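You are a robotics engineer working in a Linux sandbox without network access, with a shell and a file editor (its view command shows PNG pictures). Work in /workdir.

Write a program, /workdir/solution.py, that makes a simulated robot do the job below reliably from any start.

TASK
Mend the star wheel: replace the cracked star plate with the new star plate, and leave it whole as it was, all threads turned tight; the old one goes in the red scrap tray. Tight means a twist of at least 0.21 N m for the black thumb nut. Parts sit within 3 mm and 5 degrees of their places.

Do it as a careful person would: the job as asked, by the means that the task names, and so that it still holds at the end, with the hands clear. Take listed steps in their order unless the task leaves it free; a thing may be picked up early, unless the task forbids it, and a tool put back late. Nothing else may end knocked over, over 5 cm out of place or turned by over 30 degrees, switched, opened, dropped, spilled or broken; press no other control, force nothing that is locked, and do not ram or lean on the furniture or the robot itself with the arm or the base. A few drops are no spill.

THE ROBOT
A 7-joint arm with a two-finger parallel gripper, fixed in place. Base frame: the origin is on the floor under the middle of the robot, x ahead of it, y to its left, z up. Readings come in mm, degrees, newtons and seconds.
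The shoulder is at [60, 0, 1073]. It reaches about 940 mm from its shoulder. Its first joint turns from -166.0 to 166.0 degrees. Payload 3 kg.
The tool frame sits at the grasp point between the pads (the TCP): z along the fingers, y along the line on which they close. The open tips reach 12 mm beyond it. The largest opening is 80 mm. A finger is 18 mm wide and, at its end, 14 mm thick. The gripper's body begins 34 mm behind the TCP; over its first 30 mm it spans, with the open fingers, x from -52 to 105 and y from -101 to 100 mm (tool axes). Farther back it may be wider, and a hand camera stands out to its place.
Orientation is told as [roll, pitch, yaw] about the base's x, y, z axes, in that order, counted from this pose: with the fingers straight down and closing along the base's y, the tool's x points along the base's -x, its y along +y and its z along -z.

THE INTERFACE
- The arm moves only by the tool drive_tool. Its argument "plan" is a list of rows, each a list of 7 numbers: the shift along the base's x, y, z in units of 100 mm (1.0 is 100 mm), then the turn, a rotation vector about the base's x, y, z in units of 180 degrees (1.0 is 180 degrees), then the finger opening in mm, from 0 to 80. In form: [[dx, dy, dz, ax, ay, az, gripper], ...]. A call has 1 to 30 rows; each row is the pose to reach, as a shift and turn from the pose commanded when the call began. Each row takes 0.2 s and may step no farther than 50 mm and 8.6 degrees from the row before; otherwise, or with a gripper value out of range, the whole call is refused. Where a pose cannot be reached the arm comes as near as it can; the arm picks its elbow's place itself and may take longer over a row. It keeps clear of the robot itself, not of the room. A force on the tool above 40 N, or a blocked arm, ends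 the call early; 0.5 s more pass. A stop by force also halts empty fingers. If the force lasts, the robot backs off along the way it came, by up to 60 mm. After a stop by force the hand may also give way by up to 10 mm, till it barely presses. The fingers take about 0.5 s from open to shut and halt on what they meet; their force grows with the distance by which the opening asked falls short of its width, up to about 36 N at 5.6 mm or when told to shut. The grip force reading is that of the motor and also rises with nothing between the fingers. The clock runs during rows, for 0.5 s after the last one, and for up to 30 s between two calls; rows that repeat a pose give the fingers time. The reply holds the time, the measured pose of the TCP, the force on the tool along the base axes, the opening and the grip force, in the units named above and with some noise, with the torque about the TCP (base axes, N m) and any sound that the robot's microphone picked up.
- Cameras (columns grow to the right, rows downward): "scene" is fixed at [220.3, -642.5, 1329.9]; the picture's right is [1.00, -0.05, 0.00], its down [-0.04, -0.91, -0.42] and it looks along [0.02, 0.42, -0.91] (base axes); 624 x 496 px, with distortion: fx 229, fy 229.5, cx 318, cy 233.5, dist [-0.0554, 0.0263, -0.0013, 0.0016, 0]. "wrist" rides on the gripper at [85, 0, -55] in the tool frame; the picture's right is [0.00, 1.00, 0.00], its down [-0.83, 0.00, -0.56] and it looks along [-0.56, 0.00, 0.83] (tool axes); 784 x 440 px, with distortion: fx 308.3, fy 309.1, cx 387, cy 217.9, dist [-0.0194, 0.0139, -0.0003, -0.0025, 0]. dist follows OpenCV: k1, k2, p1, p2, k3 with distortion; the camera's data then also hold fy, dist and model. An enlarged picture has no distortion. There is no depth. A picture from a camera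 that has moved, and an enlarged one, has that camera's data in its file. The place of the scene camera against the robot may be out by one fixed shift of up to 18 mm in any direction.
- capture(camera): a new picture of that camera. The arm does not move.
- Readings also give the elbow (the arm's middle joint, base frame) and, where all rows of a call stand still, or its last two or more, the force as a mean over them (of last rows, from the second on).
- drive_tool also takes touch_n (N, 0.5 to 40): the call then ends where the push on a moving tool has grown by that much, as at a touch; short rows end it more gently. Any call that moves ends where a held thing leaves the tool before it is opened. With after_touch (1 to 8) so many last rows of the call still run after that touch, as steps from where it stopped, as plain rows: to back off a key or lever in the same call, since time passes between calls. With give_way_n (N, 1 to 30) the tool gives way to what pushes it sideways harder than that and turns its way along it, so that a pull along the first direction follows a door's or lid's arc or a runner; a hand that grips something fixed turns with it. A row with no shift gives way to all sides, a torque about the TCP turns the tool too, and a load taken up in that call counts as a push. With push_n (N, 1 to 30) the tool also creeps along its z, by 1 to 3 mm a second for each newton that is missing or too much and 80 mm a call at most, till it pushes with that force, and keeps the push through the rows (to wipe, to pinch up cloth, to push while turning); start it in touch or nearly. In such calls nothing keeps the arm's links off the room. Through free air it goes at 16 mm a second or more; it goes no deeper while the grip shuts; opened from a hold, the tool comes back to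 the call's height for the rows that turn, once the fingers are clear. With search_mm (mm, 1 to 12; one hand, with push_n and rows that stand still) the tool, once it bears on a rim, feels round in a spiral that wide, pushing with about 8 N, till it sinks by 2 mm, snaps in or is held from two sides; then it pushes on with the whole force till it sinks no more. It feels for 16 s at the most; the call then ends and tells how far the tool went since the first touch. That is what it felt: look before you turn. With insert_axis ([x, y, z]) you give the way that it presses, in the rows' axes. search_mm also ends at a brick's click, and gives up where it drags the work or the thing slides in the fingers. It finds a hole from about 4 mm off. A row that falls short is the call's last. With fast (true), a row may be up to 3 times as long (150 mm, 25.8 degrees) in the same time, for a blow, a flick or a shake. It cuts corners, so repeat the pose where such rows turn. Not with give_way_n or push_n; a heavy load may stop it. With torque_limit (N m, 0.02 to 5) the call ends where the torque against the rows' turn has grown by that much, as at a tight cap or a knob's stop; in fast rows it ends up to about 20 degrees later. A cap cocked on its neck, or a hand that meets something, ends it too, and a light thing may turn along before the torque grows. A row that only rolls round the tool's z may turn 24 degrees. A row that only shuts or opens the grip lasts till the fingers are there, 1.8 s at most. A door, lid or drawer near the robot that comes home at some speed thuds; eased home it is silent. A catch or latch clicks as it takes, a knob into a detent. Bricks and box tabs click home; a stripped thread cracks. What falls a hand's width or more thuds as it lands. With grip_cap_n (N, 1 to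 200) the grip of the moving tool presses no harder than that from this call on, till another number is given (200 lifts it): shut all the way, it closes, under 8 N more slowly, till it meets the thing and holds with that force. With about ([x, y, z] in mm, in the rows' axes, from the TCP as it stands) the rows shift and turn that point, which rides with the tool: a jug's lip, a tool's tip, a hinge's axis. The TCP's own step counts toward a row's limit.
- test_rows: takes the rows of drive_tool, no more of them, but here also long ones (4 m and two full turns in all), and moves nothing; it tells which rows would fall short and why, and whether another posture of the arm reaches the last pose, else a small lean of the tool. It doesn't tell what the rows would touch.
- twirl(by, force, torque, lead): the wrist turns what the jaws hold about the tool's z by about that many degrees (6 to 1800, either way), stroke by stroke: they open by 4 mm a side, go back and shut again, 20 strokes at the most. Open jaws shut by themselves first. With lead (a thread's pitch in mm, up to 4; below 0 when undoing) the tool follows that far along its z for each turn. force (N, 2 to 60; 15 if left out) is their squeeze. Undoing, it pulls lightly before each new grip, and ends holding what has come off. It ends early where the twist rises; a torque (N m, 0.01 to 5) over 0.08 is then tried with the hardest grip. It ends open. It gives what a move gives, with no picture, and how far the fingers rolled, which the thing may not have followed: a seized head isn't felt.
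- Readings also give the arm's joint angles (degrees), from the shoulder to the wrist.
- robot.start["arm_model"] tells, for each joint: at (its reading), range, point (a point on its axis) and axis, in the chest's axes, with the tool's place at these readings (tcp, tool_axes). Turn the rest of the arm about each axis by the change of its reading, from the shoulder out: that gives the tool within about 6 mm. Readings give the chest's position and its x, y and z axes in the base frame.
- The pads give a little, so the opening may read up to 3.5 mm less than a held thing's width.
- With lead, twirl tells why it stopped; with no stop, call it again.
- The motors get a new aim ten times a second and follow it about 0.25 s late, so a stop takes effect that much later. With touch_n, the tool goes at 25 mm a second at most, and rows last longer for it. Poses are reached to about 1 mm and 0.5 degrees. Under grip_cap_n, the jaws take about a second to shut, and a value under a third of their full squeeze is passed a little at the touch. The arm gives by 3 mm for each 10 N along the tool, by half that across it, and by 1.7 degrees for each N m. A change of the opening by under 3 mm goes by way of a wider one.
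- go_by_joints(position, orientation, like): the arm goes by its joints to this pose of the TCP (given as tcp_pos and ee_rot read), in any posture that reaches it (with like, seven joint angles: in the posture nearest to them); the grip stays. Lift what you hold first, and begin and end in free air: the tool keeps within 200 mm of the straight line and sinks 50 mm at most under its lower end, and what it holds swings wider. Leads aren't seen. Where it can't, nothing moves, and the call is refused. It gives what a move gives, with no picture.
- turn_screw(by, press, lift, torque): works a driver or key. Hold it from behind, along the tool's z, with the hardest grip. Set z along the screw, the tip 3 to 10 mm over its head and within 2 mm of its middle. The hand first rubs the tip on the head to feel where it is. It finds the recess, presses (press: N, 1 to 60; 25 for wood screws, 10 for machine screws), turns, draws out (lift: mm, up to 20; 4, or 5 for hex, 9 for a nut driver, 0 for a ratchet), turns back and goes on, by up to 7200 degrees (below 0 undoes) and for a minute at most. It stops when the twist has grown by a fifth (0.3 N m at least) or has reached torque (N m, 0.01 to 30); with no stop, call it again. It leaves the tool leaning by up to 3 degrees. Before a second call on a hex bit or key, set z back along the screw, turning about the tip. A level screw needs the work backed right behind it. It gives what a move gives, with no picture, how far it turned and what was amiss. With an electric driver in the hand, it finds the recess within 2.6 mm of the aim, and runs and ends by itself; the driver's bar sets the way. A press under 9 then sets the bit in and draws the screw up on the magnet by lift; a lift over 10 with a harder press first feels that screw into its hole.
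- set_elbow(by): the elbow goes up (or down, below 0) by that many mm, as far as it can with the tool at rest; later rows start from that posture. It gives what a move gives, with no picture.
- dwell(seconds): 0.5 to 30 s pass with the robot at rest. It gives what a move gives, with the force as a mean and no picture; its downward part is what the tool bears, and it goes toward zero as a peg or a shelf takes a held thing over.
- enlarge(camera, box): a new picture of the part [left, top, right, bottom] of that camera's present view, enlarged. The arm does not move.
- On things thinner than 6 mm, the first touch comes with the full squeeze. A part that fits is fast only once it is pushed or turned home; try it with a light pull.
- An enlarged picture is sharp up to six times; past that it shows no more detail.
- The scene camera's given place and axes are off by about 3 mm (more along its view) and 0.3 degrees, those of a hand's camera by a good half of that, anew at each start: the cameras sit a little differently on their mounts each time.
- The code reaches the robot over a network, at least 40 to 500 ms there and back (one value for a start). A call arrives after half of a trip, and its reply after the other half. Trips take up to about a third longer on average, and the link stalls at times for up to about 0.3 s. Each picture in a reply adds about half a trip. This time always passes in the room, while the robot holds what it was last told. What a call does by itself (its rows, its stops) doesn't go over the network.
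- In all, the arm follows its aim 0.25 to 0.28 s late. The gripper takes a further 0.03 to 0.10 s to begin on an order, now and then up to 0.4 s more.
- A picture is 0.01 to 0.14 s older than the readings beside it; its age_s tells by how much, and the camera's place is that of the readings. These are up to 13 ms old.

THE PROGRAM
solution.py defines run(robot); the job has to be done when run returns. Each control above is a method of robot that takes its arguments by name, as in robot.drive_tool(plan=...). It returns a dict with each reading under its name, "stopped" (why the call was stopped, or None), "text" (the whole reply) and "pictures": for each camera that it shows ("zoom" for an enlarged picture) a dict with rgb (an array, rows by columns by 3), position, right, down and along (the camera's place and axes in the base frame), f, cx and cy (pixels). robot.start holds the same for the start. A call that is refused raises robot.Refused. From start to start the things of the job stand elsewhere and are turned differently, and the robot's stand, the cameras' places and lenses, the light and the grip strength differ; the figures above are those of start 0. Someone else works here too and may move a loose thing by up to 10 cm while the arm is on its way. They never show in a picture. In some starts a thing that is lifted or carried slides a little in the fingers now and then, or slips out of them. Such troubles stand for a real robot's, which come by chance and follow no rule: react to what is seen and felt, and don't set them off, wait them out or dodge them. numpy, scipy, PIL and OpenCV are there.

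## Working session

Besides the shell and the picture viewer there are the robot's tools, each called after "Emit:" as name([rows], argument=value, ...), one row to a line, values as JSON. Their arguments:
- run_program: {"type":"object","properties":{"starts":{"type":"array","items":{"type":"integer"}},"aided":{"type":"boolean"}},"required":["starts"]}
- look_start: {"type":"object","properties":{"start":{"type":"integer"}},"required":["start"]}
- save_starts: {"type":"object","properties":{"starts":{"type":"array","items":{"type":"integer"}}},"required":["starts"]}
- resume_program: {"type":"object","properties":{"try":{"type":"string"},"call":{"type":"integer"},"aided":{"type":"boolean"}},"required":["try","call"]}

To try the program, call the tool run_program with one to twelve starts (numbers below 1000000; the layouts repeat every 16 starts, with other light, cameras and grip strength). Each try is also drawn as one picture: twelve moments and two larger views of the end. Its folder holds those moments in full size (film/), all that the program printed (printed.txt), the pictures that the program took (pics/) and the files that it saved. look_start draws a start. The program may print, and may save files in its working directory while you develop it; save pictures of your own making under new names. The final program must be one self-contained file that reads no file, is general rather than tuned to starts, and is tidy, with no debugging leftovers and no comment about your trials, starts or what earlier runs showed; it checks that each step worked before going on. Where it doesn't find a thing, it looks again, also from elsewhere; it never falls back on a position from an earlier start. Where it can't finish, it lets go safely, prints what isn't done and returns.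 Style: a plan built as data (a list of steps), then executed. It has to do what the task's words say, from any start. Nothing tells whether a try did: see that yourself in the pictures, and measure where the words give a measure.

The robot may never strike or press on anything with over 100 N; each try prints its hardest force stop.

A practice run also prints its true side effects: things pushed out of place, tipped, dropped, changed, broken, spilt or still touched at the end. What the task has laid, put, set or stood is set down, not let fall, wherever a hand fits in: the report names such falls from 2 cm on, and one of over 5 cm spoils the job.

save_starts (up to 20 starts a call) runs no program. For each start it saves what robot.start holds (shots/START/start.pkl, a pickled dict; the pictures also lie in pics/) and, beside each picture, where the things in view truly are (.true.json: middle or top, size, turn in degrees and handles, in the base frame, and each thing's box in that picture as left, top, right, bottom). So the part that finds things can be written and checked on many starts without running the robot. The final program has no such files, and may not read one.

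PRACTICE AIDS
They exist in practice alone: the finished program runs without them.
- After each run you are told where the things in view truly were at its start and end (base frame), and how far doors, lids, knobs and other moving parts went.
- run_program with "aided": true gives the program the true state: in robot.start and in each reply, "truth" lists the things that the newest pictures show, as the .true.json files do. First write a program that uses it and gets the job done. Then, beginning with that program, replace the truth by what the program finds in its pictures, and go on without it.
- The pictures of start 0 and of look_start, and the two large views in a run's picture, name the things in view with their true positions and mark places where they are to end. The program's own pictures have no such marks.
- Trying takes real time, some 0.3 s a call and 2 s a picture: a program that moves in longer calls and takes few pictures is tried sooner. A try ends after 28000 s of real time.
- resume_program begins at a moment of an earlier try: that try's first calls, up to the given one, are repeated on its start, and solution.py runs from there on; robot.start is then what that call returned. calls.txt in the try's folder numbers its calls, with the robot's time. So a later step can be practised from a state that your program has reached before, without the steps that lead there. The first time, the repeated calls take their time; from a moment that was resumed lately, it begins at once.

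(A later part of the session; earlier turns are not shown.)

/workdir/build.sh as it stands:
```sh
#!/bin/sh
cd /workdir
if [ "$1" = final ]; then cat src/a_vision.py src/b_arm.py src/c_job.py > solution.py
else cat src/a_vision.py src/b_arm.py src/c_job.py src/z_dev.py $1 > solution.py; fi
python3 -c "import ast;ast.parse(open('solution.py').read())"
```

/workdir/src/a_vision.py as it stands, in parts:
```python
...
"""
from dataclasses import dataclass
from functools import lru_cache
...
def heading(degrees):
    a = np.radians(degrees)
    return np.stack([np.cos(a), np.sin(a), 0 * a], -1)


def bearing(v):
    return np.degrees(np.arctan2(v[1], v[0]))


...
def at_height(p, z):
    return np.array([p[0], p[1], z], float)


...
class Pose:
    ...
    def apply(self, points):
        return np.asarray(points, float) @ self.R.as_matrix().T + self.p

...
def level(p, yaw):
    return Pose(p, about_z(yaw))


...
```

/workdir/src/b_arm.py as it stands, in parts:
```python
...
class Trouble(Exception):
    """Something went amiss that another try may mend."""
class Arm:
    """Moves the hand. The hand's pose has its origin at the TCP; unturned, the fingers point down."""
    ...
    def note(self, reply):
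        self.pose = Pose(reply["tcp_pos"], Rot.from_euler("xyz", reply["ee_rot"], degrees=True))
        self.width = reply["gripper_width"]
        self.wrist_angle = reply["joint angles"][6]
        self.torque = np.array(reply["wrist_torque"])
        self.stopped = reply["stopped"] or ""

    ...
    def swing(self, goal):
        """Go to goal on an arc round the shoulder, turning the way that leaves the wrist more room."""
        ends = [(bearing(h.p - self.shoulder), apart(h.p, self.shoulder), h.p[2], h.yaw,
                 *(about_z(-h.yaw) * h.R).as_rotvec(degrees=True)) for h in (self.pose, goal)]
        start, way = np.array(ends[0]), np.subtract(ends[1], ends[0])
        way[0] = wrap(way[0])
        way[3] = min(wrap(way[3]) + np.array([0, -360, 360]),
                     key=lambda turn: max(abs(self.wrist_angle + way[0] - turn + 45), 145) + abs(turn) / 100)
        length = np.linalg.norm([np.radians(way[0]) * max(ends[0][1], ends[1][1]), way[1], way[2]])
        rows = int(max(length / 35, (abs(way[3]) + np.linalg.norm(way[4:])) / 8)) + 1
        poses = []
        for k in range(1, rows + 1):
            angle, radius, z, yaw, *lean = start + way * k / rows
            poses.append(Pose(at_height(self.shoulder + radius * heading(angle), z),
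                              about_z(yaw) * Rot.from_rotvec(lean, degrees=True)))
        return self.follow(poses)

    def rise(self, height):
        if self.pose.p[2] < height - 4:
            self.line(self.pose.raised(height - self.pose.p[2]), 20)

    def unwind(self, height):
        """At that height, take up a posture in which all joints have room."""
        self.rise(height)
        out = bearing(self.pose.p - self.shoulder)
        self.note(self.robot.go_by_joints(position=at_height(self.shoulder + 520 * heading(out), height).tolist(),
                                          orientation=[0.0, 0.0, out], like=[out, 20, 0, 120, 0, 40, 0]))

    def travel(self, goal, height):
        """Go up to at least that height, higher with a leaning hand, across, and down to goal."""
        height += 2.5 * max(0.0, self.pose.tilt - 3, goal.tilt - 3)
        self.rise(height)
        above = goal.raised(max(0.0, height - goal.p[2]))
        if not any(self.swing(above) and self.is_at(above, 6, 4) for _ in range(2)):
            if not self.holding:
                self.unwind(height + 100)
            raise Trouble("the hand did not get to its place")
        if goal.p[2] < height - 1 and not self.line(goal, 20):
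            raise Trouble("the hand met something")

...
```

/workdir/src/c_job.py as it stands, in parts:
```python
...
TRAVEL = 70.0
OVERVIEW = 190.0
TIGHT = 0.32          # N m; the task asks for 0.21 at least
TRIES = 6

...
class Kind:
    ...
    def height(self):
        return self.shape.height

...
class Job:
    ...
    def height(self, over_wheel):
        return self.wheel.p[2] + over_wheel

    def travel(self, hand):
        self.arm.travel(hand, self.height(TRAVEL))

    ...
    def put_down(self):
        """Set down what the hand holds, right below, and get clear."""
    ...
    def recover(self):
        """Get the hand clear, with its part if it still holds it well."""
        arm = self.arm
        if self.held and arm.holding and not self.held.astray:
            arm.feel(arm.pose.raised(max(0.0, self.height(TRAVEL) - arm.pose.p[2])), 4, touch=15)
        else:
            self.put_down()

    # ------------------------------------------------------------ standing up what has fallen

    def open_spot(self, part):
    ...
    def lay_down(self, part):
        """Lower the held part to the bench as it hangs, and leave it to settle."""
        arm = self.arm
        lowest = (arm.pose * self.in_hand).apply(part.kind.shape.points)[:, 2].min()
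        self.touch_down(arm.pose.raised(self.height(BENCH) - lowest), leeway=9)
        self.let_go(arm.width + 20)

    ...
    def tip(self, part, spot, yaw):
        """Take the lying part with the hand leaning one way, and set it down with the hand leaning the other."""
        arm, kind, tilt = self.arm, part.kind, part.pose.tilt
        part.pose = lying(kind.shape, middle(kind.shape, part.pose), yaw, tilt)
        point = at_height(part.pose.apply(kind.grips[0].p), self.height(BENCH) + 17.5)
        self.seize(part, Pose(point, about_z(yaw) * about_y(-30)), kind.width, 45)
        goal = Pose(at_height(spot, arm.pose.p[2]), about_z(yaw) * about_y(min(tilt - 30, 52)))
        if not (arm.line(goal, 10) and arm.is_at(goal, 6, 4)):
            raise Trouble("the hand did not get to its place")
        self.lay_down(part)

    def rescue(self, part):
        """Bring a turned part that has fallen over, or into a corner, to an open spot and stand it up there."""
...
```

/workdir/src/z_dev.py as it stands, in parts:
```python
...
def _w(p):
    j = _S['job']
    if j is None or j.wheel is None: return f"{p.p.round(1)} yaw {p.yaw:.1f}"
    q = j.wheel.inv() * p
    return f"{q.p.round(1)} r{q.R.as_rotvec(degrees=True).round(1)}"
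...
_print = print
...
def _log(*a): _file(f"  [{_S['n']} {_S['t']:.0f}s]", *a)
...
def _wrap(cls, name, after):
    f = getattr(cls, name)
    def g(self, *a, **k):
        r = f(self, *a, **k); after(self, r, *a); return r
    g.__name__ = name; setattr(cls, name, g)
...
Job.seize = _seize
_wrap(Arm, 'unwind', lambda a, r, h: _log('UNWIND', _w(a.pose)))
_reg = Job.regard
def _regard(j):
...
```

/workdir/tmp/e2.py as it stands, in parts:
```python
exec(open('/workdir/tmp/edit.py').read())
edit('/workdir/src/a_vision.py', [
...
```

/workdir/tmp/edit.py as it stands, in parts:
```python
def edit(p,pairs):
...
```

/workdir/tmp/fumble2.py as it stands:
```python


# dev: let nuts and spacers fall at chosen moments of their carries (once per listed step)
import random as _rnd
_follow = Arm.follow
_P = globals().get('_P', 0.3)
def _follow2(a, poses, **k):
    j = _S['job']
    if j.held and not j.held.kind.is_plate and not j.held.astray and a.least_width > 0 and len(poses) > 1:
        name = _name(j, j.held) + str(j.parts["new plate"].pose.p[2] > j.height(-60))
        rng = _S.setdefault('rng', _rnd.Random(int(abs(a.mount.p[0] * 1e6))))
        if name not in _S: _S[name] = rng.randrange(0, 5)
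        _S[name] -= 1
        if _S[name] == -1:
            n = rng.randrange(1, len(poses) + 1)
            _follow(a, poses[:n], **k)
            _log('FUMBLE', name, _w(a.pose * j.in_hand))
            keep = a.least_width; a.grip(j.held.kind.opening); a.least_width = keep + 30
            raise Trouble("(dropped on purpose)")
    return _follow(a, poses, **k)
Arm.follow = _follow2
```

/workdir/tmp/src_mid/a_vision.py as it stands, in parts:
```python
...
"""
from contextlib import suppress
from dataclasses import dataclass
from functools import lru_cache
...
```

```bash
cd /workdir && cat > tmp/t2.py <<'EOF'


def run(robot):
    s = robot.start
    def show(tag, r): _print(tag, r['tcp_pos'], r['ee_rot'], r['joint angles'], r['elbow'], r.get('stopped'), [l for l in r['text'].split('\n') if 'short' in l or 'row' in l][:3])
    show('start', s)
    _print(list(s.keys()))
    r = robot.dwell(seconds=0.5); show('dwell', r)
    a = Arm.__new__(Arm); a.robot = robot; a.note(r); a.opening = 0.0; a.least_width = 0; a.shoulder = np.array([60, 0, 1073.])
    W = level([421, 421, 836], 45)
    goal = level(W.apply([-185, 0, 190]), 45)
    _n = Arm.note
    def n2(a, r): _n(a, r); show('  ', r)
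    Arm.note = n2
    a.rise(1026); a.swing(goal); _print('goal', goal.p)
    a.swing(goal)
    a.note(robot.set_elbow(by=300))
    a.swing(goal)
    a.unwind(1126)
    a.swing(goal)
EOF
./build.sh tmp/t2.py
```

```text
(no output)
```

Emit:
resume_program(try="024_start13", call=700, aided=true)

```text
start 13: the program ran to its end; ended at 1670 s after 10 calls; force stops 0; side effects: none; picture: runs/025_start13/film.png
truly, at the start (base frame, mm): new star plate middle [240.0, 622.0, 763.0], turned -33.0 degrees; spacer middle [447.0, 447.0, 806.0], turned -45.0 degrees; white star plate middle [421.0, 421.0, 831.0], turned -45.0 degrees; black thumb nut middle [447.0, 447.0, 844.0], turned -45.0 degrees; black thumb nut middle [385.0, 430.0, 844.0], turned -45.0 degrees; black thumb nut middle [430.0, 385.0, 844.0], turned -45.0 degrees; cracked star plate middle [421.0, 421.0, 781.0], turned -45.0 degrees; red scrap tray top [608.0, 226.0, 744.0], turned -45.0 degrees; scrap tray middle [608.0, 226.0, 754.0], turned -45.0 degrees
truly, at the end (base frame, mm): new star plate middle [240.0, 622.0, 763.0], turned -33.0 degrees; spacer middle [287.0, 252.0, 749.0], turned 45.0 degrees; spacer middle [369.0, 318.0, 749.0], turned 60.0 degrees; spacer middle [430.0, 385.0, 806.0], turned -45.0 degrees; white star plate middle [209.0, 415.0, 745.0], turned -43.0 degrees; black thumb nut middle [326.0, 312.0, 748.0], turned -140.0 degrees; black thumb nut middle [428.0, 177.0, 748.0], turned 145.0 degrees; black thumb nut middle [402.0, 297.0, 748.0], turned 34.0 degrees; cracked star plate middle [421.0, 421.0, 781.0], turned -45.0 degrees; red scrap tray top [608.0, 226.0, 744.0], turned -45.0 degrees; scrap tray middle [608.0, 226.0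, 754.0], turned -45.0 degrees
start [717.5, -107.6, 896.6] [0.6, 0.8, 44.2] [32.6, 45.7, -50.7, 96.7, 40.2, 58.7, -76.5] [317.7, 86.5, 1255.5] None []
['stopped', 'text', 't', 'tcp_pos', 'ee_rot', 'wrist_force', 'wrist_torque', 'gripper_width', 'finger_force', 'joint angles', 'elbow', 'chest position', 'chest axes', 'taken', 'truth', 'pictures', 'arm_model']
dwell [717.5, -107.9, 896.4] [0.6, 0.8, 44.2] [32.5, 45.8, -50.7, 96.7, 40.2, 58.7, -76.5] [317.7, 86.5, 1255.5] None []
   [717.2, -104.8, 1025.0] [0.6, 0.8, 44.2] [36.7, 37.2, -58.4, 91.6, 32.6, 71.0, -72.1] [282.7, 76.2, 1297.7] None []
   [336.0, 283.5, 1027.1] [0.2, 0.1, 44.8] [161.9, 46.3, -120.8, 146.8, 42.2, 68.1, -32.4] [-108.2, 128.1, 1319.3] None []
   [331.1, 284.7, 1027.2] [0.2, 0.2, 44.8] [162.6, 46.9, -121.0, 147.1, 42.5, 68.6, -32.2] [-110.3, 126.6, 1319.9] None ["out of reach, approached as far as the arm can: row 1 (row 1: the arm would meet the robot's body; short by 17.0 mm and 0.0 degrees)"]
goal [ 290.18524548  290.18524548 1026.        ]
   [331.2, 284.7, 1027.1] [0.2, 0.2, 44.9] [162.6, 46.9, -121.0, 147.1, 42.5, 68.6, -32.2] [-110.3, 126.6, 1319.9] None ["out of reach, approached as far as the arm can: row 1 (row 1: the arm would meet the robot's body; short by 22.0 mm and 0.0 degrees)"]
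   [331.2, 284.7, 1027.1] [0.2, 0.2, 44.9] [162.6, 46.9, -121.0, 147.1, 42.5, 68.6, -32.2] [-110.3, 126.6, 1319.9] None ['out of reach, approached as far as the arm can: row 1']
   [331.2, 284.7, 1027.1] [0.2, 0.2, 44.9] [162.6, 46.9, -121.0, 147.1, 42.5, 68.6, -32.2] [-110.3, 126.6, 1319.9] None ["out of reach, approached as far as the arm can: row 1 (row 1: the arm would meet the robot's body; short by 22.0 mm and 0.0 degrees)"]
   [332.4, 285.8, 1126.1] [0.2, 0.2, 44.9] [162.6, 49.6, -130.5, 136.8, 35.8, 82.5, -30.6] [-115.6, 120.2, 1322.1] None []
   [418.6, 376.6, 1126.1] [0.1, 0.2, 46.3] [45.1, -6.7, 1.2, 118.0, 0.2, 68.8, -0.1] [92.2, 36.6, 1397.9] None []
   [289.4, 289.0, 1024.5] [0.0, -0.1, 45.1] [46.9, -28.7, 4.7, 154.5, 2.8, 54.0, 4.2] [-2.5, -53.0, 1392.3] None []
```

```bash
cd /workdir && python3 - <<'EOF'
exec(open('tmp/edit.py').read())
edit('src/b_arm.py', [
("""            if not self.holding:
                self.unwind(height + 100)
""", ""),
("        self.wrist_angle = reply[\"joint angles\"][6]\n", "        self.joints = reply[\"joint angles\"]\n"),
("self.wrist_angle + way[0]", "self.joints[6] + way[0]"),
(("    def unwind(self", "    def travel("), '''    def unwind(self, height):
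        """If the upper arm or the forearm has rolled far, take up a plain posture at that height."""
        if abs(self.joints[2]) > 25 or abs(self.joints[4]) > 60:
            self.rise(height)
            out = float(bearing(self.pose.p - self.shoulder))
            place = at_height(self.shoulder + 520 * heading(out), height).tolist()
            with suppress(self.robot.Refused):
                self.note(self.robot.go_by_joints(position=place, orientation=[0, 0, out],
                                                  like=[out, 0, 0, 120, 0, 60, 0]))

'''),
])
edit('src/a_vision.py', [("from dataclasses", "from contextlib import suppress\nfrom dataclasses")])
edit('src/c_job.py', [
("OVERVIEW = 190.0\n", "OVERVIEW = 190.0\nALOFT = 290.0\n"),
("""        else:
            self.put_down()
""", """        else:
            self.put_down()
        arm.unwind(self.height(ALOFT))
"""),
("""            raise Trouble("the hand did not get to its place")
        self.lay_down(part)
""", """            raise Trouble("the hand did not get to its place")
        self.lay_down(part)
        arm.unwind(self.height(ALOFT))
"""),
])
edit('src/z_dev.py', [("_wrap(Arm, 'unwind', lambda a, r, h: _log('UNWIND', _w(a.pose)))\n", """_uw = Arm.unwind
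def _unwind(a, h):
    q = a.joints; _uw(a, h); _log('unwind', q, a.joints if a.joints is not q else 'not needed')
Arm.unwind = _unwind
""")])
edit('tmp/fumble2.py', [("_S[name] = rng.randrange(0, 5)", "_S[name] = rng.randrange(0, 5) if rng.random() < (0.6 if name.endswith('True') else 0.12) else 99")])
EOF
./build.sh tmp/fumble2.py
```

```text
(no output)
```

Emit:
run_program(starts=[1,7,9,14,15], aided=true)

```text
start 1: the program ran to its end; ended at 1925 s after 699 calls; force stops 0; side effects: none; picture: runs/026_start1/film.png
truly, at the start (base frame, mm): new star plate middle [382.0, 764.0, 763.0], turned -33.0 degrees; spacer middle [572.0, 527.0, 806.0], turned -45.0 degrees; white star plate middle [562.0, 562.0, 831.0], turned -45.0 degrees; black thumb nut middle [588.0, 588.0, 844.0], turned -45.0 degrees; black thumb nut middle [526.0, 572.0, 844.0], turned -45.0 degrees; black thumb nut middle [572.0, 527.0, 844.0], turned -45.0 degrees; cracked star plate middle [562.0, 562.0, 781.0], turned -45.0 degrees; red scrap tray top [749.0, 368.0, 744.0], turned -45.0 degrees
truly, at the end (base frame, mm): new star plate middle [562.0, 562.0, 781.0], turned -45.0 degrees; spacer middle [588.0, 588.0, 806.0], turned -45.0 degrees; white star plate middle [561.0, 562.0, 831.0], turned -45.0 degrees; black thumb nut middle [588.0, 588.0, 844.0], turned 145.0 degrees; black thumb nut middle [526.0, 572.0, 844.0], turned 152.0 degrees; black thumb nut middle [572.0, 527.0, 844.0], turned 158.0 degrees; cracked star plate middle [752.0, 367.0, 749.0], turned -45.0 degrees; red scrap tray top [749.0, 368.0, 744.0], turned -45.0 degrees; scrap tray middle [749.0, 368.0, 754.0], turned -45.0 degrees
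mount spacer 2: (dropped on purpose)
mount nut 1: (dropped on purpose)
mount nut 2: (dropped on purpose)
nut 1 is tight: 0.38 N m
nut 2 is tight: 0.38 N m
nut 3 is tight: 0.39 N m
The wheel is mended.

start 7: the program ran to its end; ended at 3074 s after 999 calls; force stops 0; side effects: none; picture: runs/026_start7/film.png
truly, at the start (base frame, mm): new star plate middle [693.0, -382.0, 763.0], turned -123.0 degrees; spacer middle [518.0, -588.0, 806.0], turned -135.0 degrees; spacer middle [456.0, -572.0, 806.0], turned -135.0 degrees; white star plate middle [491.0, -562.0, 831.0], turned -135.0 degrees; black thumb nut middle [518.0, -588.0, 844.0], turned -135.0 degrees; black thumb nut middle [501.0, -526.0, 844.0], turned -135.0 degrees; black thumb nut middle [456.0, -572.0, 844.0], turned -135.0 degrees; cracked star plate middle [491.0, -562.0, 781.0], turned -135.0 degrees; red scrap tray top [297.0, -750.0, 744.0], turned -135.0 degrees
truly, at the end (base frame, mm): new star plate middle [491.0, -563.0, 781.0], turned -135.0 degrees; spacer middle [518.0, -588.0, 806.0], turned -137.0 degrees; white star plate middle [492.0, -561.0, 831.0], turned -135.0 degrees; black thumb nut middle [518.0, -588.0, 844.0], turned 60.0 degrees; black thumb nut middle [501.0, -526.0, 844.0], turned -151.0 degrees; black thumb nut middle [456.0, -572.0, 844.0], turned -13.0 degrees; cracked star plate middle [300.0, -752.0, 749.0], turned -135.0 degrees; red scrap tray top [297.0, -750.0, 744.0], turned -135.0 degrees; scrap tray middle [297.0, -750.0, 754.0], turned -135.0 degrees
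lay aside nut 2: (dropped on purpose)
lay aside spacer 1: (dropped on purpose)
mount spacer 1: (dropped on purpose)
mount spacer 3: (dropped on purpose)
mount nut 1: (dropped on purpose)
mount nut 2: it is no longer there
mount nut 2: (dropped on purpose)
mount nut 2: the fingers shut to 0.0 mm
mount nut 3: (dropped on purpose)
nut 1 is tight: 0.34 N m
nut 2 is tight: 0.38 N m
nut 3 is tight: 0.36 N m
The wheel is mended.

start 9: the program ran to its end; ended at 2122 s after 807 calls; force stops 0; side effects: none; picture: runs/026_start9/film.png
truly, at the start (base frame, mm): new star plate middle [523.0, 481.0, 763.0], turned -33.0 degrees; spacer middle [668.0, 289.0, 806.0], turned -45.0 degrees; white star plate middle [704.0, 279.0, 831.0], turned -45.0 degrees; black thumb nut middle [730.0, 306.0, 844.0], turned -45.0 degrees; black thumb nut middle [668.0, 289.0, 844.0], turned -45.0 degrees; black thumb nut middle [713.0, 244.0, 844.0], turned -45.0 degrees; cracked star plate middle [704.0, 279.0, 781.0], turned -45.0 degrees; red scrap tray top [891.0, 85.0, 744.0], turned -45.0 degrees
truly, at the end (base frame, mm): new star plate middle [703.0, 280.0, 781.0], turned -45.0 degrees; spacer middle [729.0, 305.0, 806.0], turned -44.0 degrees; white star plate middle [704.0, 280.0, 831.0], turned -45.0 degrees; black thumb nut middle [730.0, 306.0, 844.0], turned -108.0 degrees; black thumb nut middle [668.0, 289.0, 844.0], turned 87.0 degrees; black thumb nut middle [713.0, 244.0, 844.0], turned 113.0 degrees; cracked star plate middle [892.0, 85.0, 749.0], turned -75.0 degrees; red scrap tray top [891.0, 85.0, 744.0], turned -45.0 degrees; scrap tray middle [891.0, 85.0, 754.0], turned -45.0 degrees
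mount spacer 1: (dropped on purpose)
mount spacer 3: (dropped on purpose)
mount nut 1: (dropped on purpose)
mount nut 2: (dropped on purpose)
mount nut 3: (dropped on purpose)
nut 1 is tight: 0.44 N m
nut 2 is tight: 0.33 N m
nut 3 is tight: 0.42 N m
The wheel is mended.

start 14: the program ran to its end; ended at 1850 s after 750 calls; force stops 0; side effects: none; picture: runs/026_start14/film.png
truly, at the start (base frame, mm): new star plate middle [810.0, 320.0, 763.0], turned -78.0 degrees; spacer middle [832.0, 50.0, 806.0], turned -90.0 degrees; spacer middle [776.0, 18.0, 806.0], turned -90.0 degrees; white star plate middle [795.0, 50.0, 831.0], turned -90.0 degrees; black thumb nut middle [832.0, 50.0, 844.0], turned -90.0 degrees; black thumb nut middle [776.0, 82.0, 844.0], turned -90.0 degrees; black thumb nut middle [776.0, 18.0, 844.0], turned -90.0 degrees; cracked star plate middle [795.0, 50.0, 781.0], turned -90.0 degrees; red scrap tray top [790.0, -220.0, 744.0], turned -90.0 degrees
truly, at the end (base frame, mm): new star plate middle [795.0, 50.0, 781.0], turned -90.0 degrees; spacer middle [831.0, 50.0, 806.0], turned -90.0 degrees; white star plate middle [794.0, 50.0, 831.0], turned -90.0 degrees; black thumb nut middle [832.0, 50.0, 844.0], turned 112.0 degrees; black thumb nut middle [777.0, 82.0, 844.0], turned 113.0 degrees; black thumb nut middle [776.0, 18.0, 844.0], turned -90.0 degrees; cracked star plate middle [792.0, -220.0, 749.0], turned -90.0 degrees; red scrap tray top [790.0, -220.0, 744.0], turned -90.0 degrees; scrap tray middle [790.0, -220.0, 754.0], turned -90.0 degrees; leaflet middle [1074.0, 220.0, 873.0], turned -89.0 degrees
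lay aside nut 3: (dropped on purpose)
mount spacer 1: (dropped on purpose)
mount spacer 2: (dropped on purpose)
mount nut 3: (dropped on purpose)
nut 1 is tight: 0.34 N m
nut 2 is tight: 0.34 N m
nut 3 is tight: 0.36 N m
The wheel is mended.

start 15: the program ran to its end; ended at 2150 s after 715 calls; force stops 1, the hardest at 40 N; side effects: none; picture: runs/026_start15/film.png
truly, at the start (base frame, mm): new star plate middle [240.0, 622.0, 763.0], turned -33.0 degrees; white star plate middle [421.0, 421.0, 831.0], turned -45.0 degrees; black thumb nut middle [447.0, 447.0, 844.0], turned -45.0 degrees; black thumb nut middle [385.0, 430.0, 844.0], turned -45.0 degrees; black thumb nut middle [430.0, 385.0, 844.0], turned -45.0 degrees; cracked star plate middle [421.0, 421.0, 781.0], turned -45.0 degrees; red scrap tray top [608.0, 226.0, 744.0], turned -45.0 degrees
truly, at the end (base frame, mm): new star plate middle [420.0, 421.0, 781.0], turned -45.0 degrees; spacer middle [447.0, 447.0, 806.0], turned -45.0 degrees; white star plate middle [421.0, 421.0, 831.0], turned -46.0 degrees; black thumb nut middle [447.0, 447.0, 844.0], turned 159.0 degrees; black thumb nut middle [385.0, 430.0, 844.0], turned -28.0 degrees; black thumb nut middle [430.0, 385.0, 844.0], turned -162.0 degrees; cracked star plate middle [609.0, 229.0, 749.0], turned -45.0 degrees; red scrap tray top [608.0, 226.0, 744.0], turned -45.0 degrees; scrap tray middle [608.0, 226.0, 754.0], turned -45.0 degrees
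mount spacer 2: (dropped on purpose)
mount nut 2: (dropped on purpose)
mount nut 3: (dropped on purpose)
nut 1 is tight: 0.34 N m
nut 2 is tight: 0.39 N m
nut 3 is tight: 0.44 N m
The wheel is mended.
```

```bash
cd /workdir; for s in 1 7 9 14 15; do echo "#### $s"; grep -E 'FUMBLE|examine|seize|PRINT|unwind|force|^==.*mount' runs/026_start$s/log.txt | grep -v TOUCH | cut -c1-200; done | head -220
```

```text
#### 1
== mount new plate
== mount spacer 1
== mount spacer 2
  [389 1007s] FUMBLE spacer 2True [-172.5 -229.5  -46.1] r[-0.1  0.  -0. ]
PRINT mount spacer 2: (dropped on purpose)
  [393 1014s] unwind [15.4, 22.5, 12.2, 114.4, -6.7, 43.7, -13.4] not needed
  [402 1022s] examine spacer 2 close [-173. -229.  -66.] top share 0.88 [([-172.7, -229.1, -76.1], 0, -45)] | true [([36.6, -0.1, -29.9], 0), ([-172.4, -229.4, -75.9], 0), ([-224.3, 30.0, -75.9], 0)]
== mount spacer 3
== mount white plate
== mount nut 1
  [512 1178s] FUMBLE nut 1True [-147.8   -8.1   52.2] r[ 0.  -0.2  0.1]
PRINT mount nut 1: (dropped on purpose)
  [515 1183s] unwind [32.2, 22.1, 16.8, 114.9, -9.0, 44.1, 9.3] not needed
  [524 1192s] examine nut 1 close [-148.   -8.   44.] top share 0.96 [([-148.3, -8.1, -87.6], 0, -45)] | true [([-147.9, -8.1, -87.9], 0), ([-123.8, -84.4, -87.9], 0), ([-192.4, -96.5, -87.9], 0)]
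== mount nut 2
  [569 1466s] FUMBLE nut 2True [-123.7  -84.4  -70.6] r[-0.3  0.  30. ]
PRINT mount nut 2: (dropped on purpose)
  [573 1473s] unwind [28.6, 25.8, 13.6, 109.6, -8.7, 45.5, -28.0] not needed
  [582 1481s] examine nut 2 close [-124.  -85.  -79.] top share 0.94 [([-124.0, -84.2, -87.4], 0, -45)] | true [([36.6, -0.1, 8.1], 0), ([-123.8, -84.4, -87.9], 0), ([-192.4, -96.5, -87.9], 0)]
== mount nut 3
PRINT nut 1 is tight: 0.38 N m
PRINT nut 2 is tight: 0.38 N m
PRINT nut 3 is tight: 0.39 N m
PRINT The wheel is mended.
#### 7
  [94 477s] FUMBLE nut 2False [-125.4  -85.7   13. ] r[-0.1 -0.  29.9]
PRINT lay aside nut 2: (dropped on purpose)
  [98 484s] unwind [-54.7, 21.6, -7.8, 115.4, 4.2, 43.2, -49.9] not needed
  [107 494s] examine nut 2 close [-125.  -86.    5.] top share 0.90 [([-125.3, -85.7, -88.5], 0, 45)] | true [([-148.8, -8.5, -88.8], 0), ([-125.5, -85.6, -88.8], 0), ([-18.0, -31.8, 7.2], 0)]
  [236 851s] FUMBLE spacer 1False [-215.    10.4  -41.1] r[0.3 0.1 0.2]
PRINT lay aside spacer 1: (dropped on purpose)
  [240 858s] unwind [-41.1, 6.4, -13.5, 138.2, 3.0, 35.7, -12.1] not needed
  [249 869s] examine spacer 1 close [-215.   11.  -61.] top share 0.88 [([-215.5, 10.7, -75.6], 0, 45)] | true [([-215.3, 11.3, -76.8], 0), ([-18.0, 31.8, -30.8], 0), ([-18.0, -31.8, -30.8], 0)]
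== mount new plate
== mount spacer 1
  [429 1161s] FUMBLE spacer 1True [37.5 -0.4 63. ] r[0.1 0.1 0. ]
PRINT mount spacer 1: (dropped on purpose)
  [432 1166s] unwind [-40.9, 46.0, -16.1, 73.8, 13.1, 62.1, -13.6] not needed
  [441 1176s] examine spacer 1 close [38. -0. 43.] top share 0.84 [([36.4, -0.9, -29.4], 0, 45)] | true [([36.5, 0.0, -30.8], 0)]
== mount spacer 2
== mount spacer 3
  [511 1297s] FUMBLE spacer 3True [-168.4 -209.2   77.9] r[ 0.1  0.2 -0.2]
PRINT mount spacer 3: (dropped on purpose)
  [514 1302s] unwind [-53.5, 22.1, -22.3, 112.0, 11.1, 48.1, -36.6] not needed
  [523 1312s] examine spacer 3 close [-169. -209.   58.] top share 0.86 [([-168.7, -206.6, -87.4], 90, 89)] | true [([-18.7, 32.5, -30.8], 0), ([-168.6, -206.5, -87.8], 90)]
  [529 1325s] seize [-168.7 -206.6  -80.9] r[ 0.   0.  -0.9] tilt 0 span 40 clear 30.1
  [554 1381s] examine spacer 3 close [-143.  456.  -87.] top share 0.82 [([-145.1, 454.8, -87.3], 90, 123)] | true [([-145.3, 454.6, -87.8], 90)]
  [554 1381s] seize [-138.   443.9  -78.5] r[ 32.2 -17.3 120.1] tilt 30 span 18 clear 2.2
  [570 1422s] unwind [19.2, 43.0, -22.2, 89.6, -38.4, 68.7, -56.8] not needed
  [582 1442s] examine spacer 3 close [-139.  452.  -76.] top share 0.91 [([-139.9, 453.6, -76.7], 0, 45)] | true [([-139.7, 453.2, -76.8], 0)]
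== mount white plate
== mount nut 1
  [669 1581s] FUMBLE nut 1True [-149.4   -8.2  -71.2] r[-0.2 -0.1 -0.3]
PRINT mount nut 1: (dropped on purpose)
  [675 1594s] unwind [-19.8, 18.6, -35.9, 124.9, 16.2, 40.9, -21.3] [-55.1, -7.0, -0.4, 118.4, 0.2, 68.5, 0.0]
  [684 1606s] examine nut 1 close [-149.   -8.  -79.] top share 0.86 [([-149.4, -8.7, -88.2], 0, 45)] | true [([-148.8, -8.5, -88.8], 0), ([-124.0, -84.2, -88.8], 0), ([-186.3, -65.8, -88.8], 0)]
== mount nut 2
PRINT mount nut 2: it is no longer there
  [726 1903s] unwind [-51.2, 22.5, -11.4, 114.6, 6.3, 43.6, -51.1] not needed
  [738 1917s] examine nut 2 close [-124.  -85.  -88.] top share 0.43 [] | true [([37.2, 0.7, 7.2], 0), ([-157.3, -124.5, -88.8], 0), ([-186.3, -65.8, -88.8], 0)]
  [747 1931s] examine nut 2 far [-124.  -85.  -96.] top share 0.91 [([-156.7, -124.9, -87.9], 0, 45), ([56.4, -181.5, -38.4], 47, -179), ([-124.2, -258.2, -52.9], 90, -177)] | true [([37.2, 0.7, 7.2],
  [756 1963s] examine nut 2 close [-157. -125.  -88.] top share 0.86 [([-157.4, -125.2, -88.3], 0, 45)] | true [([37.2, 0.7, 7.2], 0), ([-157.3, -124.5, -88.8], 0), ([-186.3, -65.8, -88.8], 0)]
  [769 1988s] FUMBLE nut 2True [-19.9  32.7  55.6] r[-0.2 -0.   0. ]
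PRINT mount nut 2: (dropped on purpose)
  [772 1993s] unwind [-38.2, 34.5, -13.9, 93.6, 9.6, 53.0, -10.7] not needed
  [781 2003s] examine nut 2 close [-20.  33.  48.] top share 0.71 [] | true [([37.2, 0.7, 7.2], 0), ([-18.7, 32.5, 14.2], 0), ([-186.3, -65.8, -88.8], 0)]
  [790 2018s] examine nut 2 far [-20.  33. -96.] top share 0.85 [([166.2, 122.9, -84.4], 47, 176), ([-18.3, 31.9, 14.4], 0, 45), ([177.4, 40.9, -77.3], 90, -99)] | true [([37.2, 0.7, 7.2], 0), ([-18.7
  [799 2052s] examine nut 2 close [166. 123. -84.] top share 0.62 [] | true [([37.2, 0.7, 7.2], 0), ([-18.7, 32.5, 14.2], 0), ([-186.3, -65.8, -88.8], 0)]
  [808 2066s] examine nut 2 close [-18.  32.  14.] top share 0.74 [([-18.5, 32.2, 14.1], 0, 45)] | true [([37.2, 0.7, 7.2], 0), ([-18.7, 32.5, 14.2], 0), ([-186.3, -65.8, -88.8], 0)]
PRINT mount nut 2: the fingers shut to 0.0 mm
  [820 2305s] unwind [-70.6, 36.8, 24.5, 94.2, -18.3, 52.4, -204.8] not needed
  [833 2325s] examine nut 2 close [-19.  33.  30.] top share 0.76 [([-18.9, 32.0, 14.5], 0, 45)] | true [([37.2, 0.7, 7.2], 0), ([-18.7, 32.5, 14.2], 0), ([-186.3, -65.8, -88.8], 0)]
== mount nut 3
  [895 2695s] FUMBLE nut 3True [-19.3 -32.   22.9] r[ 0.  -0.1  0.3]
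PRINT mount nut 3: (dropped on purpose)
  [899 2702s] unwind [-42.4, 36.9, -15.6, 91.3, 11.6, 53.3, -17.3] not needed
  [908 2712s] examine nut 3 close [-19. -32.  15.] top share 0.74 [([-18.9, -32.1, 14.3], 0, 45)] | true [([37.2, 0.7, 7.2], 0), ([-18.7, 32.5, 7.2], 0), ([-18.0, -31.8, 14.2], 0)]
PRINT nut 1 is tight: 0.34 N m
PRINT nut 2 is tight: 0.38 N m
PRINT nut 3 is tight: 0.36 N m
PRINT The wheel is mended.
#### 9
== mount new plate
== mount spacer 1
  [367 990s] FUMBLE spacer 1True [-212.8   19.7  -52.9] r[-0.3  0.4 -0. ]
PRINT mount spacer 1: (dropped on purpose)
  [371 997s] unwind [3.2, 7.3, 13.4, 137.3, -3.6, 35.8, -25.7] not needed
  [380 1006s] examine spacer 1 close [-213.   20.  -73.] top share 0.89 [([-212.3, 19.6, -76.3], 0, -45)] | true [([-212.1, 19.3, -75.8], 0), ([-158.4, -146.2, -75.8], 0), ([-223.4, -127.8, -75.8], 0)
== mount spacer 2
== mount spacer 3
  [453 1118s] FUMBLE spacer 3True [-165.8 -108.5   79.4] r[-0.1 -0.2 -0. ]
PRINT mount spacer 3: (dropped on purpose)
  [456 1123s] unwind [-3.0, 20.0, 11.6, 113.7, -5.3, 46.6, -33.6] not needed
  [465 1132s] examine spacer 3 close [-165. -109.   59.] top share 0.81 [([-165.3, -109.5, -75.3], 0, -45)] | true [([36.1, 0.2, -29.8], 0), ([-18.3, 32.0, -29.8], 0), ([-165.4, -109.4, -75.8], 0)]
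== mount white plate
== mount nut 1
  [543 1246s] FUMBLE nut 1True [-118.6   -6.4   73.4] r[-0.   0.2  0.1]
PRINT mount nut 1: (dropped on purpose)
  [546 1251s] unwind [5.4, 18.5, 13.9, 116.2, -6.1, 46.0, -22.2] not needed
  [555 1260s] examine nut 1 close [-119.   -6.   65.] top share 0.95 [([-118.7, -6.5, -87.9], 0, -45)] | true [([-118.8, -6.2, -87.8], 0), ([-124.4, -85.4, -87.8], 0), ([-188.8, -64.8, -87.8], 0)]
  [562 1277s] seize [-122.6   -7.5  -79.4] r[  2.  -14.9  14.9] tilt 15 span 27 clear 1.9
  [588 1333s] examine nut 1 close [-112.  538.  -88.] top share 0.95 [([-113.1, 538.0, -87.5], 0, -45)] | true [([-113.0, 538.3, -87.8], 0), ([-124.4, -85.4, -87.8], 0), ([-188.8, -64.8, -87.8], 0)]
== mount nut 2
  [640 1571s] FUMBLE nut 2True [-19.2  31.6  66.7] r[ 0.2  0.2 -0.1]
PRINT mount nut 2: (dropped on purpose)
  [643 1576s] unwind [14.8, 31.0, 12.2, 97.4, -7.7, 52.8, -14.9] not needed
  [652 1585s] examine nut 2 close [-19.  32.  59.] top share 0.75 [([-19.0, 32.1, 15.0], 0, -45)] | true [([37.5, 0.2, 8.2], 0), ([-18.3, 32.0, 15.2], 0), ([-188.8, -64.8, -87.8], 0)]
== mount nut 3
  [707 1826s] FUMBLE nut 3True [-18.7 -32.1  25.1] r[-0.2 -0.2 -0.2]
PRINT mount nut 3: (dropped on purpose)
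  [711 1832s] unwind [12.6, 36.5, 9.5, 91.3, -7.2, 52.6, -20.2] not needed
  [720 1841s] examine nut 3 close [-19. -32.  17.] top share 0.73 [([-18.8, -31.9, 14.9], 0, -45)] | true [([37.5, 0.2, 8.2], 0), ([-18.3, 32.0, 8.2], 0), ([-18.4, -31.6, 15.2], 0)]
PRINT nut 1 is tight: 0.44 N m
PRINT nut 2 is tight: 0.33 N m
PRINT nut 3 is tight: 0.42 N m
PRINT The wheel is mended.
#### 14
  [122 616s] FUMBLE nut 3False [-93.8 -65.   72. ] r[ -0.2  -0.1 109.4]
PRINT lay aside nut 3: (dropped on purpose)
  [125 620s] unwind [-21.5, 26.4, 22.2, 105.9, -12.8, 49.9, -101.9] not needed
  [134 630s] examine nut 3 close [-94. -65.  64.] top share 0.93 [([-95.1, -65.1, -87.0], 0, 0)] | true [([-110.7, -100.1, -88.1], 0), ([-146.8, -28.2, -88.1], 0), ([-94.8, -65.1, -88.1], 0)]
  [140 646s] seize [-97.1 -68.6 -78.5] r[  7.9 -13.6  59.7] tilt 15 span 27 clear 5.5
  [167 696s] examine nut 3 close [-187.  144.  -87.] top share 0.97 [([-187.8, 144.9, -87.7], 0, 0)] | true [([-110.7, -100.1, -88.1], 0), ([-146.8, -28.2, -88.1], 0), ([-187.1, 144.7, -88.1], 0)]
== mount new plate
== mount spacer 1
  [409 1002s] FUMBLE spacer 1True [36.4 -0.  75.8] r[0. 0. 0.]
PRINT mount spacer 1: (dropped on purpose)
  [412 1007s] unwind [3.3, 51.1, 0.6, 61.2, -0.5, 67.7, 4.0] not needed
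  [421 1014s] examine spacer 1 close [36. -0. 56.] top share 0.89 [([37.5, 0.2, -29.6], 0, 0)] | true [([38.1, 0.1, -30.1], 0)]
== mount spacer 2
  [470 1078s] FUMBLE spacer 2True [-19.1  32.4  63.5] r[0. 0. 0.]
PRINT mount spacer 2: (dropped on purpose)
  [473 1082s] unwind [5.4, 39.6, 1.4, 83.3, -1.1, 57.1, 7.3] not needed
  [482 1090s] examine spacer 2 close [-19.  32.  44.] top share 0.88 [([-18.7, 31.8, -29.8], 0, 0)] | true [([36.1, 0.1, -30.1], 0), ([-18.9, 32.0, -30.1], 0)]
== mount spacer 3
== mount white plate
== mount nut 1
== mount nut 2
== mount nut 3
  [655 1599s] FUMBLE nut 3True [-179.2  -92.9  -71.4] r[ 0.2 -0.1  0.3]
PRINT mount nut 3: (dropped on purpose)
  [659 1605s] unwind [-3.8, 15.0, -0.6, 125.6, 0.5, 39.4, -5.0] not needed
  [668 1612s] examine nut 3 close [-179.  -93.  -79.] top share 0.97 [([-179.3, -93.0, -87.2], 0, 0)] | true [([37.1, 0.1, 7.9], 0), ([-17.9, 32.0, 7.9], 0), ([-178.7, -93.3, -88.1], 0)]
PRINT nut 1 is tight: 0.34 N m
PRINT nut 2 is tight: 0.34 N m
PRINT nut 3 is tight: 0.36 N m
PRINT The wheel is mended.
#### 15
  [172 741s] drive_tool at [-221.6  146.4  -83.4] r[ 0.1 -0.2  0.3] F [-0.8, -0.8, -0.5] T [-0.12, 0.03, -0.01] w 44.1  stopped in row 7: the force on the tool passed its limit at 40 N (the readings a
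== mount new plate
== mount spacer 1
== mount spacer 2
  [389 1092s] FUMBLE spacer 2True [-161.4 -145.2  -44.3] r[ 0.  -0.1  0.2]
PRINT mount spacer 2: (dropped on purpose)
  [395 1106s] unwind [-31.4, -13.5, 65.2, 154.0, 22.1, 33.8, -30.4] [28.4, -6.9, 2.1, 118.4, 0.3, 68.4, -0.1]
  [404 1117s] examine spacer 2 close [-161. -145.  -64.] top share 0.85 [([-161.8, -145.4, -76.0], 0, -45)] | true [([37.2, 0.1, -29.8], 0), ([-161.2, -145.3, -75.8], 0), ([-173.1, -212.5, -75.8], 0)]
== mount spacer 3
== mount white plate
== mount nut 1
== mount nut 2
  [536 1479s] FUMBLE nut 2True [-123.7  -85.4   71.4] r[-0.2  0.3 30.1]
PRINT mount nut 2: (dropped on purpose)
  [539 1485s] unwind [42.9, -6.3, -3.6, 149.5, -1.1, 36.9, -34.8] not needed
  [548 1495s] examine nut 2 close [-123.  -85.   64.] top share 0.84 [([-123.5, -85.3, -88.7], 0, -45)] | true [([37.2, 0.1, 8.2], 0), ([-123.8, -85.1, -87.8], 0), ([-188.2, -66.1, -87.8], 0)]
== mount nut 3
  [595 1720s] FUMBLE nut 3True [-19.1 -31.4  32.3] r[ 0.1 -0.1  0.2]
PRINT mount nut 3: (dropped on purpose)
  [599 1726s] unwind [51.5, 12.0, -5.4, 130.2, 1.7, 38.1, -0.3] not needed
  [608 1737s] examine nut 3 close [-19. -32.  25.] top share 0.67 [] | true [([37.2, 0.1, 8.2], 0), ([-18.7, 31.8, 8.2], 0), ([-18.6, -31.8, 15.2], 0)]
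  [617 1751s] examine nut 3 far [-19. -32. -96.] top share 0.85 [([-18.2, -32.0, 13.9], 0, -45), ([70.5, -206.6, -40.2], 47, 180), ([98.5, -192.4, -73.9], 47, 180)] | true [([37.2, 0.1, 8.2], 0), ([-1
  [626 1786s] examine nut 3 close [-18. -32.  14.] top share 0.73 [([-18.6, -31.9, 14.4], 0, -45)] | true [([37.2, 0.1, 8.2], 0), ([-18.7, 31.8, 8.2], 0), ([-18.6, -31.8, 15.2], 0)]
PRINT nut 1 is tight: 0.34 N m
PRINT nut 2 is tight: 0.39 N m
PRINT nut 3 is tight: 0.44 N m
PRINT The wheel is mended.
```

```bash
cd /workdir && grep -h -B7 -A5 'passed its limit' runs/026_start15/log.txt runs/021_start1605/log.txt 2>/dev/null | cut -c1-260; grep -l 'passed its limit' runs/*/log.txt; ls runs/021_start1605; cat runs/021_start1605/printed.txt
```

```text
  [149 705s] berth white plate [-153.  147.  -96.]
  [152 709s] confirm white plate OK 0.84 [0.2 0.3 0.1] r[-0.  -0.  -0.1] off [-0.1  0.3  0.1] | true white[0, 0, 0]
  [156 714s] confirm white plate OK 0.92 [-0.1  0.1  0.4] r[-0.   0.2 -0.1] off [-0.1 -0.4  0.3] | true white[0, 0, 0]
  [161 723s] hold white plate w 44.0 [67.9 -0.3 -1.6] r[-0.1 -0.2 -0.1]
  [164 727s] regard [68.4 -0.1 -1.5] r[-0.2  0.  -0.4] share 0.90/0.90 was [67.9 -0.3 -1.6] r[-0.1 -0.2 -0.1] w 44.0
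  [166 730s] regard [68.4 -0.1 -1.5] r[-0.2  0.1 -0.3] share 0.87/0.87 was [68.4 -0.1 -1.5] r[-0.2  0.  -0.4] w 44.0
  [169 734s] regard [68.4 -0.1 -1.5] r[-0.2  0.1 -0.4] share 0.91/0.91 was [68.4 -0.1 -1.5] r[-0.2  0.1 -0.3] w 44.1
  [172 741s] drive_tool at [-221.6  146.4  -83.4] r[ 0.1 -0.2  0.3] F [-0.8, -0.8, -0.5] T [-0.12, 0.03, -0.01] w 44.1  stopped in row 7: the force on the tool passed its limit at 40 N (the readings are from after the stop) 
  [172 741s] down: dz 1.2 part at [-153.2  146.6  -84.7] r[-0.1 -0.1 -0.1]
  [178 750s] confirm white plate OK 0.92 [-154.9  146.2  -85.6] r[-0.   0.   2.3] off [-0.9 -1.5  0.4] | true white[-155, 146, -86]
  [178 750s] done; cpu 0.5 new[14, 270, -68] spacer[-19, -32, -10] white[-155, 146, -86] nut[-149, -9, -80] nut[-125, -84, -80] nut[-188, -66, -80] cracked[0, 0, -50]
== lay_aside spacer 1
  [181 754s] berth spacer 1 [-212.   19.  -96.]
runs/016_start4/log.txt
runs/016_start9/log.txt
runs/023_start13/log.txt
runs/023_start9/log.txt
runs/026_start15/log.txt
calls.txt
film
film.png
pics
printed.txt
solution.py
nut 1 is tight: 0.47 N m
nut 2 is tight: 0.36 N m
nut 3 is tight: 0.35 N m
The wheel is mended.
```

```bash
cd /workdir && sed -n '/== mount nut 2/,/== mount nut 3/p' runs/026_start7/log.txt | cut -c1-250 | tail -32; for k in nut spacer 'white' 'plate'; do echo $k; cat runs/026_*/log.txt runs/024_*/log.txt | grep "confirm.* $k" | awk '{for(i=1;i<=NF;i++) if($i=="OK"||$i=="NO") print $i, $(i+1)}' | sort | uniq -c | head -12 | tr '\n' ';'; echo; done; cat runs/026_*/log.txt | grep regard | grep 'w 1[678]' | sed 's/.*share [0-9.]*\///' | cut -c1-4 | sort | uniq -c | head -8 | tr '\n' ';'; echo;  cat runs/026_*/log.txt | grep regard | grep 'w 2[678]' | sed 's/.*share [0-9.]*\///' | cut -c1-4 | sort | uniq -c | head -12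 | tr '\n' ';'
```

```text
  [766 1982s] regard [-1.7 -0.1  2.7] r[0. 0. 0.] share 0.66/0.66 was [-0.7  0.   1.8] r[0. 0. 0.] w 26.5
  [768 1985s] regard [-1.7 -0.2  2.7] r[0. 0. 0.] share 0.66/0.66 was [-1.7 -0.1  2.7] r[0. 0. 0.] w 26.5
  [769 1988s] FUMBLE nut 2True [-19.9  32.7  55.6] r[-0.2 -0.   0. ]
PRINT mount nut 2: (dropped on purpose)
  [772 1993s] unwind [-38.2, 34.5, -13.9, 93.6, 9.6, 53.0, -10.7] not needed
  [781 2003s] examine nut 2 close [-20.  33.  48.] top share 0.71 [] | true [([37.2, 0.7, 7.2], 0), ([-18.7, 32.5, 14.2], 0), ([-186.3, -65.8, -88.8], 0)]
  [790 2018s] examine nut 2 far [-20.  33. -96.] top share 0.85 [([166.2, 122.9, -84.4], 47, 176), ([-18.3, 31.9, 14.4], 0, 45), ([177.4, 40.9, -77.3], 90, -99)] | true [([37.2, 0.7, 7.2], 0), ([-18.7, 32.5, 14.2], 0), ([-186.3, -65.8, -88.8], 0)]
  [799 2052s] examine nut 2 close [166. 123. -84.] top share 0.62 [] | true [([37.2, 0.7, 7.2], 0), ([-18.7, 32.5, 14.2], 0), ([-186.3, -65.8, -88.8], 0)]
  [808 2066s] examine nut 2 close [-18.  32.  14.] top share 0.74 [([-18.5, 32.2, 14.1], 0, 45)] | true [([37.2, 0.7, 7.2], 0), ([-18.7, 32.5, 14.2], 0), ([-186.3, -65.8, -88.8], 0)]
  [812 2075s] confirm nut 2 OK 0.77 [-18.3  32.1  22.1] r[0. 0. 0.] off [ 0.1 -0.1  0. ] | true nut[37, 1, 15] nut[-19, 33, 22] nut[-186, -66, -81]
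  [815 2146s] twirl at [-16.7  31.8  25.4] r[   0.8    0.2 -150.3] F [-0.5, -0.6, 0.0] T [-0.02, 0.01, 0.0] w 42.2 -930.0  
  [816 2221s] twirl at [-18.4  32.2  29.4] r[   1.     0.4 -150.3] F [0.2, -0.5, 0.8] T [0.03, 0.02, -0.01] w 41.6 -900.0  
  [817 2300s] twirl at [-18.7  32.8  36.2] r[   0.6   -0.2 -149.5] F [-0.1, 0.2, -0.2] T [0.0, -0.03, 0.0] w 0.0 -900.0 the grip shut on nothing 
PRINT mount nut 2: the fingers shut to 0.0 mm
  [820 2305s] unwind [-70.6, 36.8, 24.5, 94.2, -18.3, 52.4, -204.8] not needed
  [824 2314s] confirm nut 2 NO 0.30 [-19.8  32.5  37.7] r[   0.6   -0.2 -149.5] off [-1.   0.6  0. ] | true nut[37, 1, 15] nut[-19, 33, 22] nut[-186, -66, -81]
  [833 2325s] examine nut 2 close [-19.  33.  30.] top share 0.76 [([-18.9, 32.0, 14.5], 0, 45)] | true [([37.2, 0.7, 7.2], 0), ([-18.7, 32.5, 14.2], 0), ([-186.3, -65.8, -88.8], 0)]
  [837 2334s] confirm nut 2 OK 0.84 [-18.9  31.7  22.5] r[0. 0. 0.] off [-0.5  0.   0. ] | true nut[37, 1, 15] nut[-19, 33, 22] nut[-186, -66, -81]
  [843 2376s] twirl at [-18.4  31.8  27.8] r[  -0.3    0.5 -150.5] F [0.1, -0.8, -1.2] T [0.01, -0.02, -0.02] w 26.9 -360.0 it has come off its thread and is still held 
  [843 2376s] hold nut 2 w 26.9 [ 0.  -0.   1.5] r[0. 0. 0.]
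  [846 2379s] regard [-0.8 -0.1  0.3] r[0. 0. 0.] share 0.59/0.59 was [ 0.  -0.   1.5] r[0. 0. 0.] w 26.9
  [849 2387s] regard [-1.1 -0.1  0.3] r[0. 0. 0.] share 0.71/0.71 was [-0.8 -0.1  0.3] r[0. 0. 0.] w 26.9
  [852 2391s] regard [-1.1 -0.1  0.3] r[0. 0. 0.] share 0.69/0.69 was [-1.1 -0.1  0.3] r[0. 0. 0.] w 26.9
  [857 2399s] drive_tool at [-17.3  32.4  22.4] r[-0.2  0.2 -0.3] F [0.1, 0.8, 0.0] T [0.01, -0.03, 0.02] w 26.8  stopped in row 8: TOUCH 
  [857 2399s] down: dz -0.3 part at [-18.4  32.3  22.7] r[-0.2  0.2 -0.3]
  [858 2462s] twirl at [-18.4  32.2  19.4] r[   0.1    0.7 -131.3] F [-1.2, -0.3, -0.6] T [0.0, -0.01, -0.01] w 42.1 1030.0  
  [859 2524s] twirl at [-18.2  32.7  16.3] r[   0.6    0.7 -131.7] F [0.4, -0.1, -0.3] T [0.02, 0.0, 0.0] w 42.8 900.0  
  [860 2593s] twirl at [-18.6  32.3  16.1] r[  0.6   0.4 -30.2] F [-0.5, 0.3, 0.8] T [0.01, -0.01, -0.01] w 41.8 679.0  
  [861 2645s] twirl at [-18.6  32.1  16.8] r[ 0.5  0.8 -4.7] F [-0.5, 1.1, 0.1] T [0.04, 0.01, -0.01] w 42.6 515.0 the twist at the wrist rose to the torque asked for 
  [867 2653s] confirm nut 2 OK 0.79 [-19.   32.2  16. ] r[0. 0. 0.] off [-0.2  0.4  0. ] | true nut[37, 1, 15] nut[-19, 33, 15] nut[-186, -66, -81]
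  [867 2653s] done; cpu 60.9 new[0, -1, -51] spacer[37, 1, -11] white[0, 1, -1] nut[37, 1, 15] nut[-19, 33, 15] nut[-186, -66, -81] cracked[-1, -269, -83] leaflet[290, 229, 169] tray[-5, -270, -69]
== mount nut 3
nut
      2 NO 0.00;      1 NO 0.30;      2 OK 0.62;      1 OK 0.63;      1 OK 0.64;      2 OK 0.65;      1 OK 0.66;      1 OK 0.67;      2 OK 0.68;      1 OK 0.70;      6 OK 0.71;      5 OK 0.72;
spacer
      1 OK 0.70;      2 OK 0.71;      2 OK 0.72;      1 OK 0.73;      1 OK 0.74;      4 OK 0.76;     10 OK 0.77;      8 OK 0.78;      7 OK 0.79;      6 OK 0.80;      8 OK 0.81;      5 OK 0.82;
white
      2 OK 0.84;      1 OK 0.85;      1 OK 0.86;      1 OK 0.87;      1 OK 0.90;      6 OK 0.91;      3 OK 0.92;      3 OK 0.93;      5 OK 0.94;      5 OK 0.95;      6 OK 0.96;      1 OK 0.97;
plate
      1 OK 0.79;      2 OK 0.82;      1 OK 0.83;      4 OK 0.84;      3 OK 0.85;      2 OK 0.86;      1 OK 0.87;      1 OK 0.89;      4 OK 0.90;      9 OK 0.91;      4 OK 0.92;      5 OK 0.93;
      1 0.64;      1 0.68;      2 0.70;      5 0.71;      3 0.72;      4 0.73;      5 0.74;     16 0.75;
      1 0.58;      4 0.59;      2 0.60;      3 0.61;      4 0.62;      4 0.63;      6 0.64;      4 0.65;      7 0.66;      8 0.67;      8 0.68;     11 0.69;
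```

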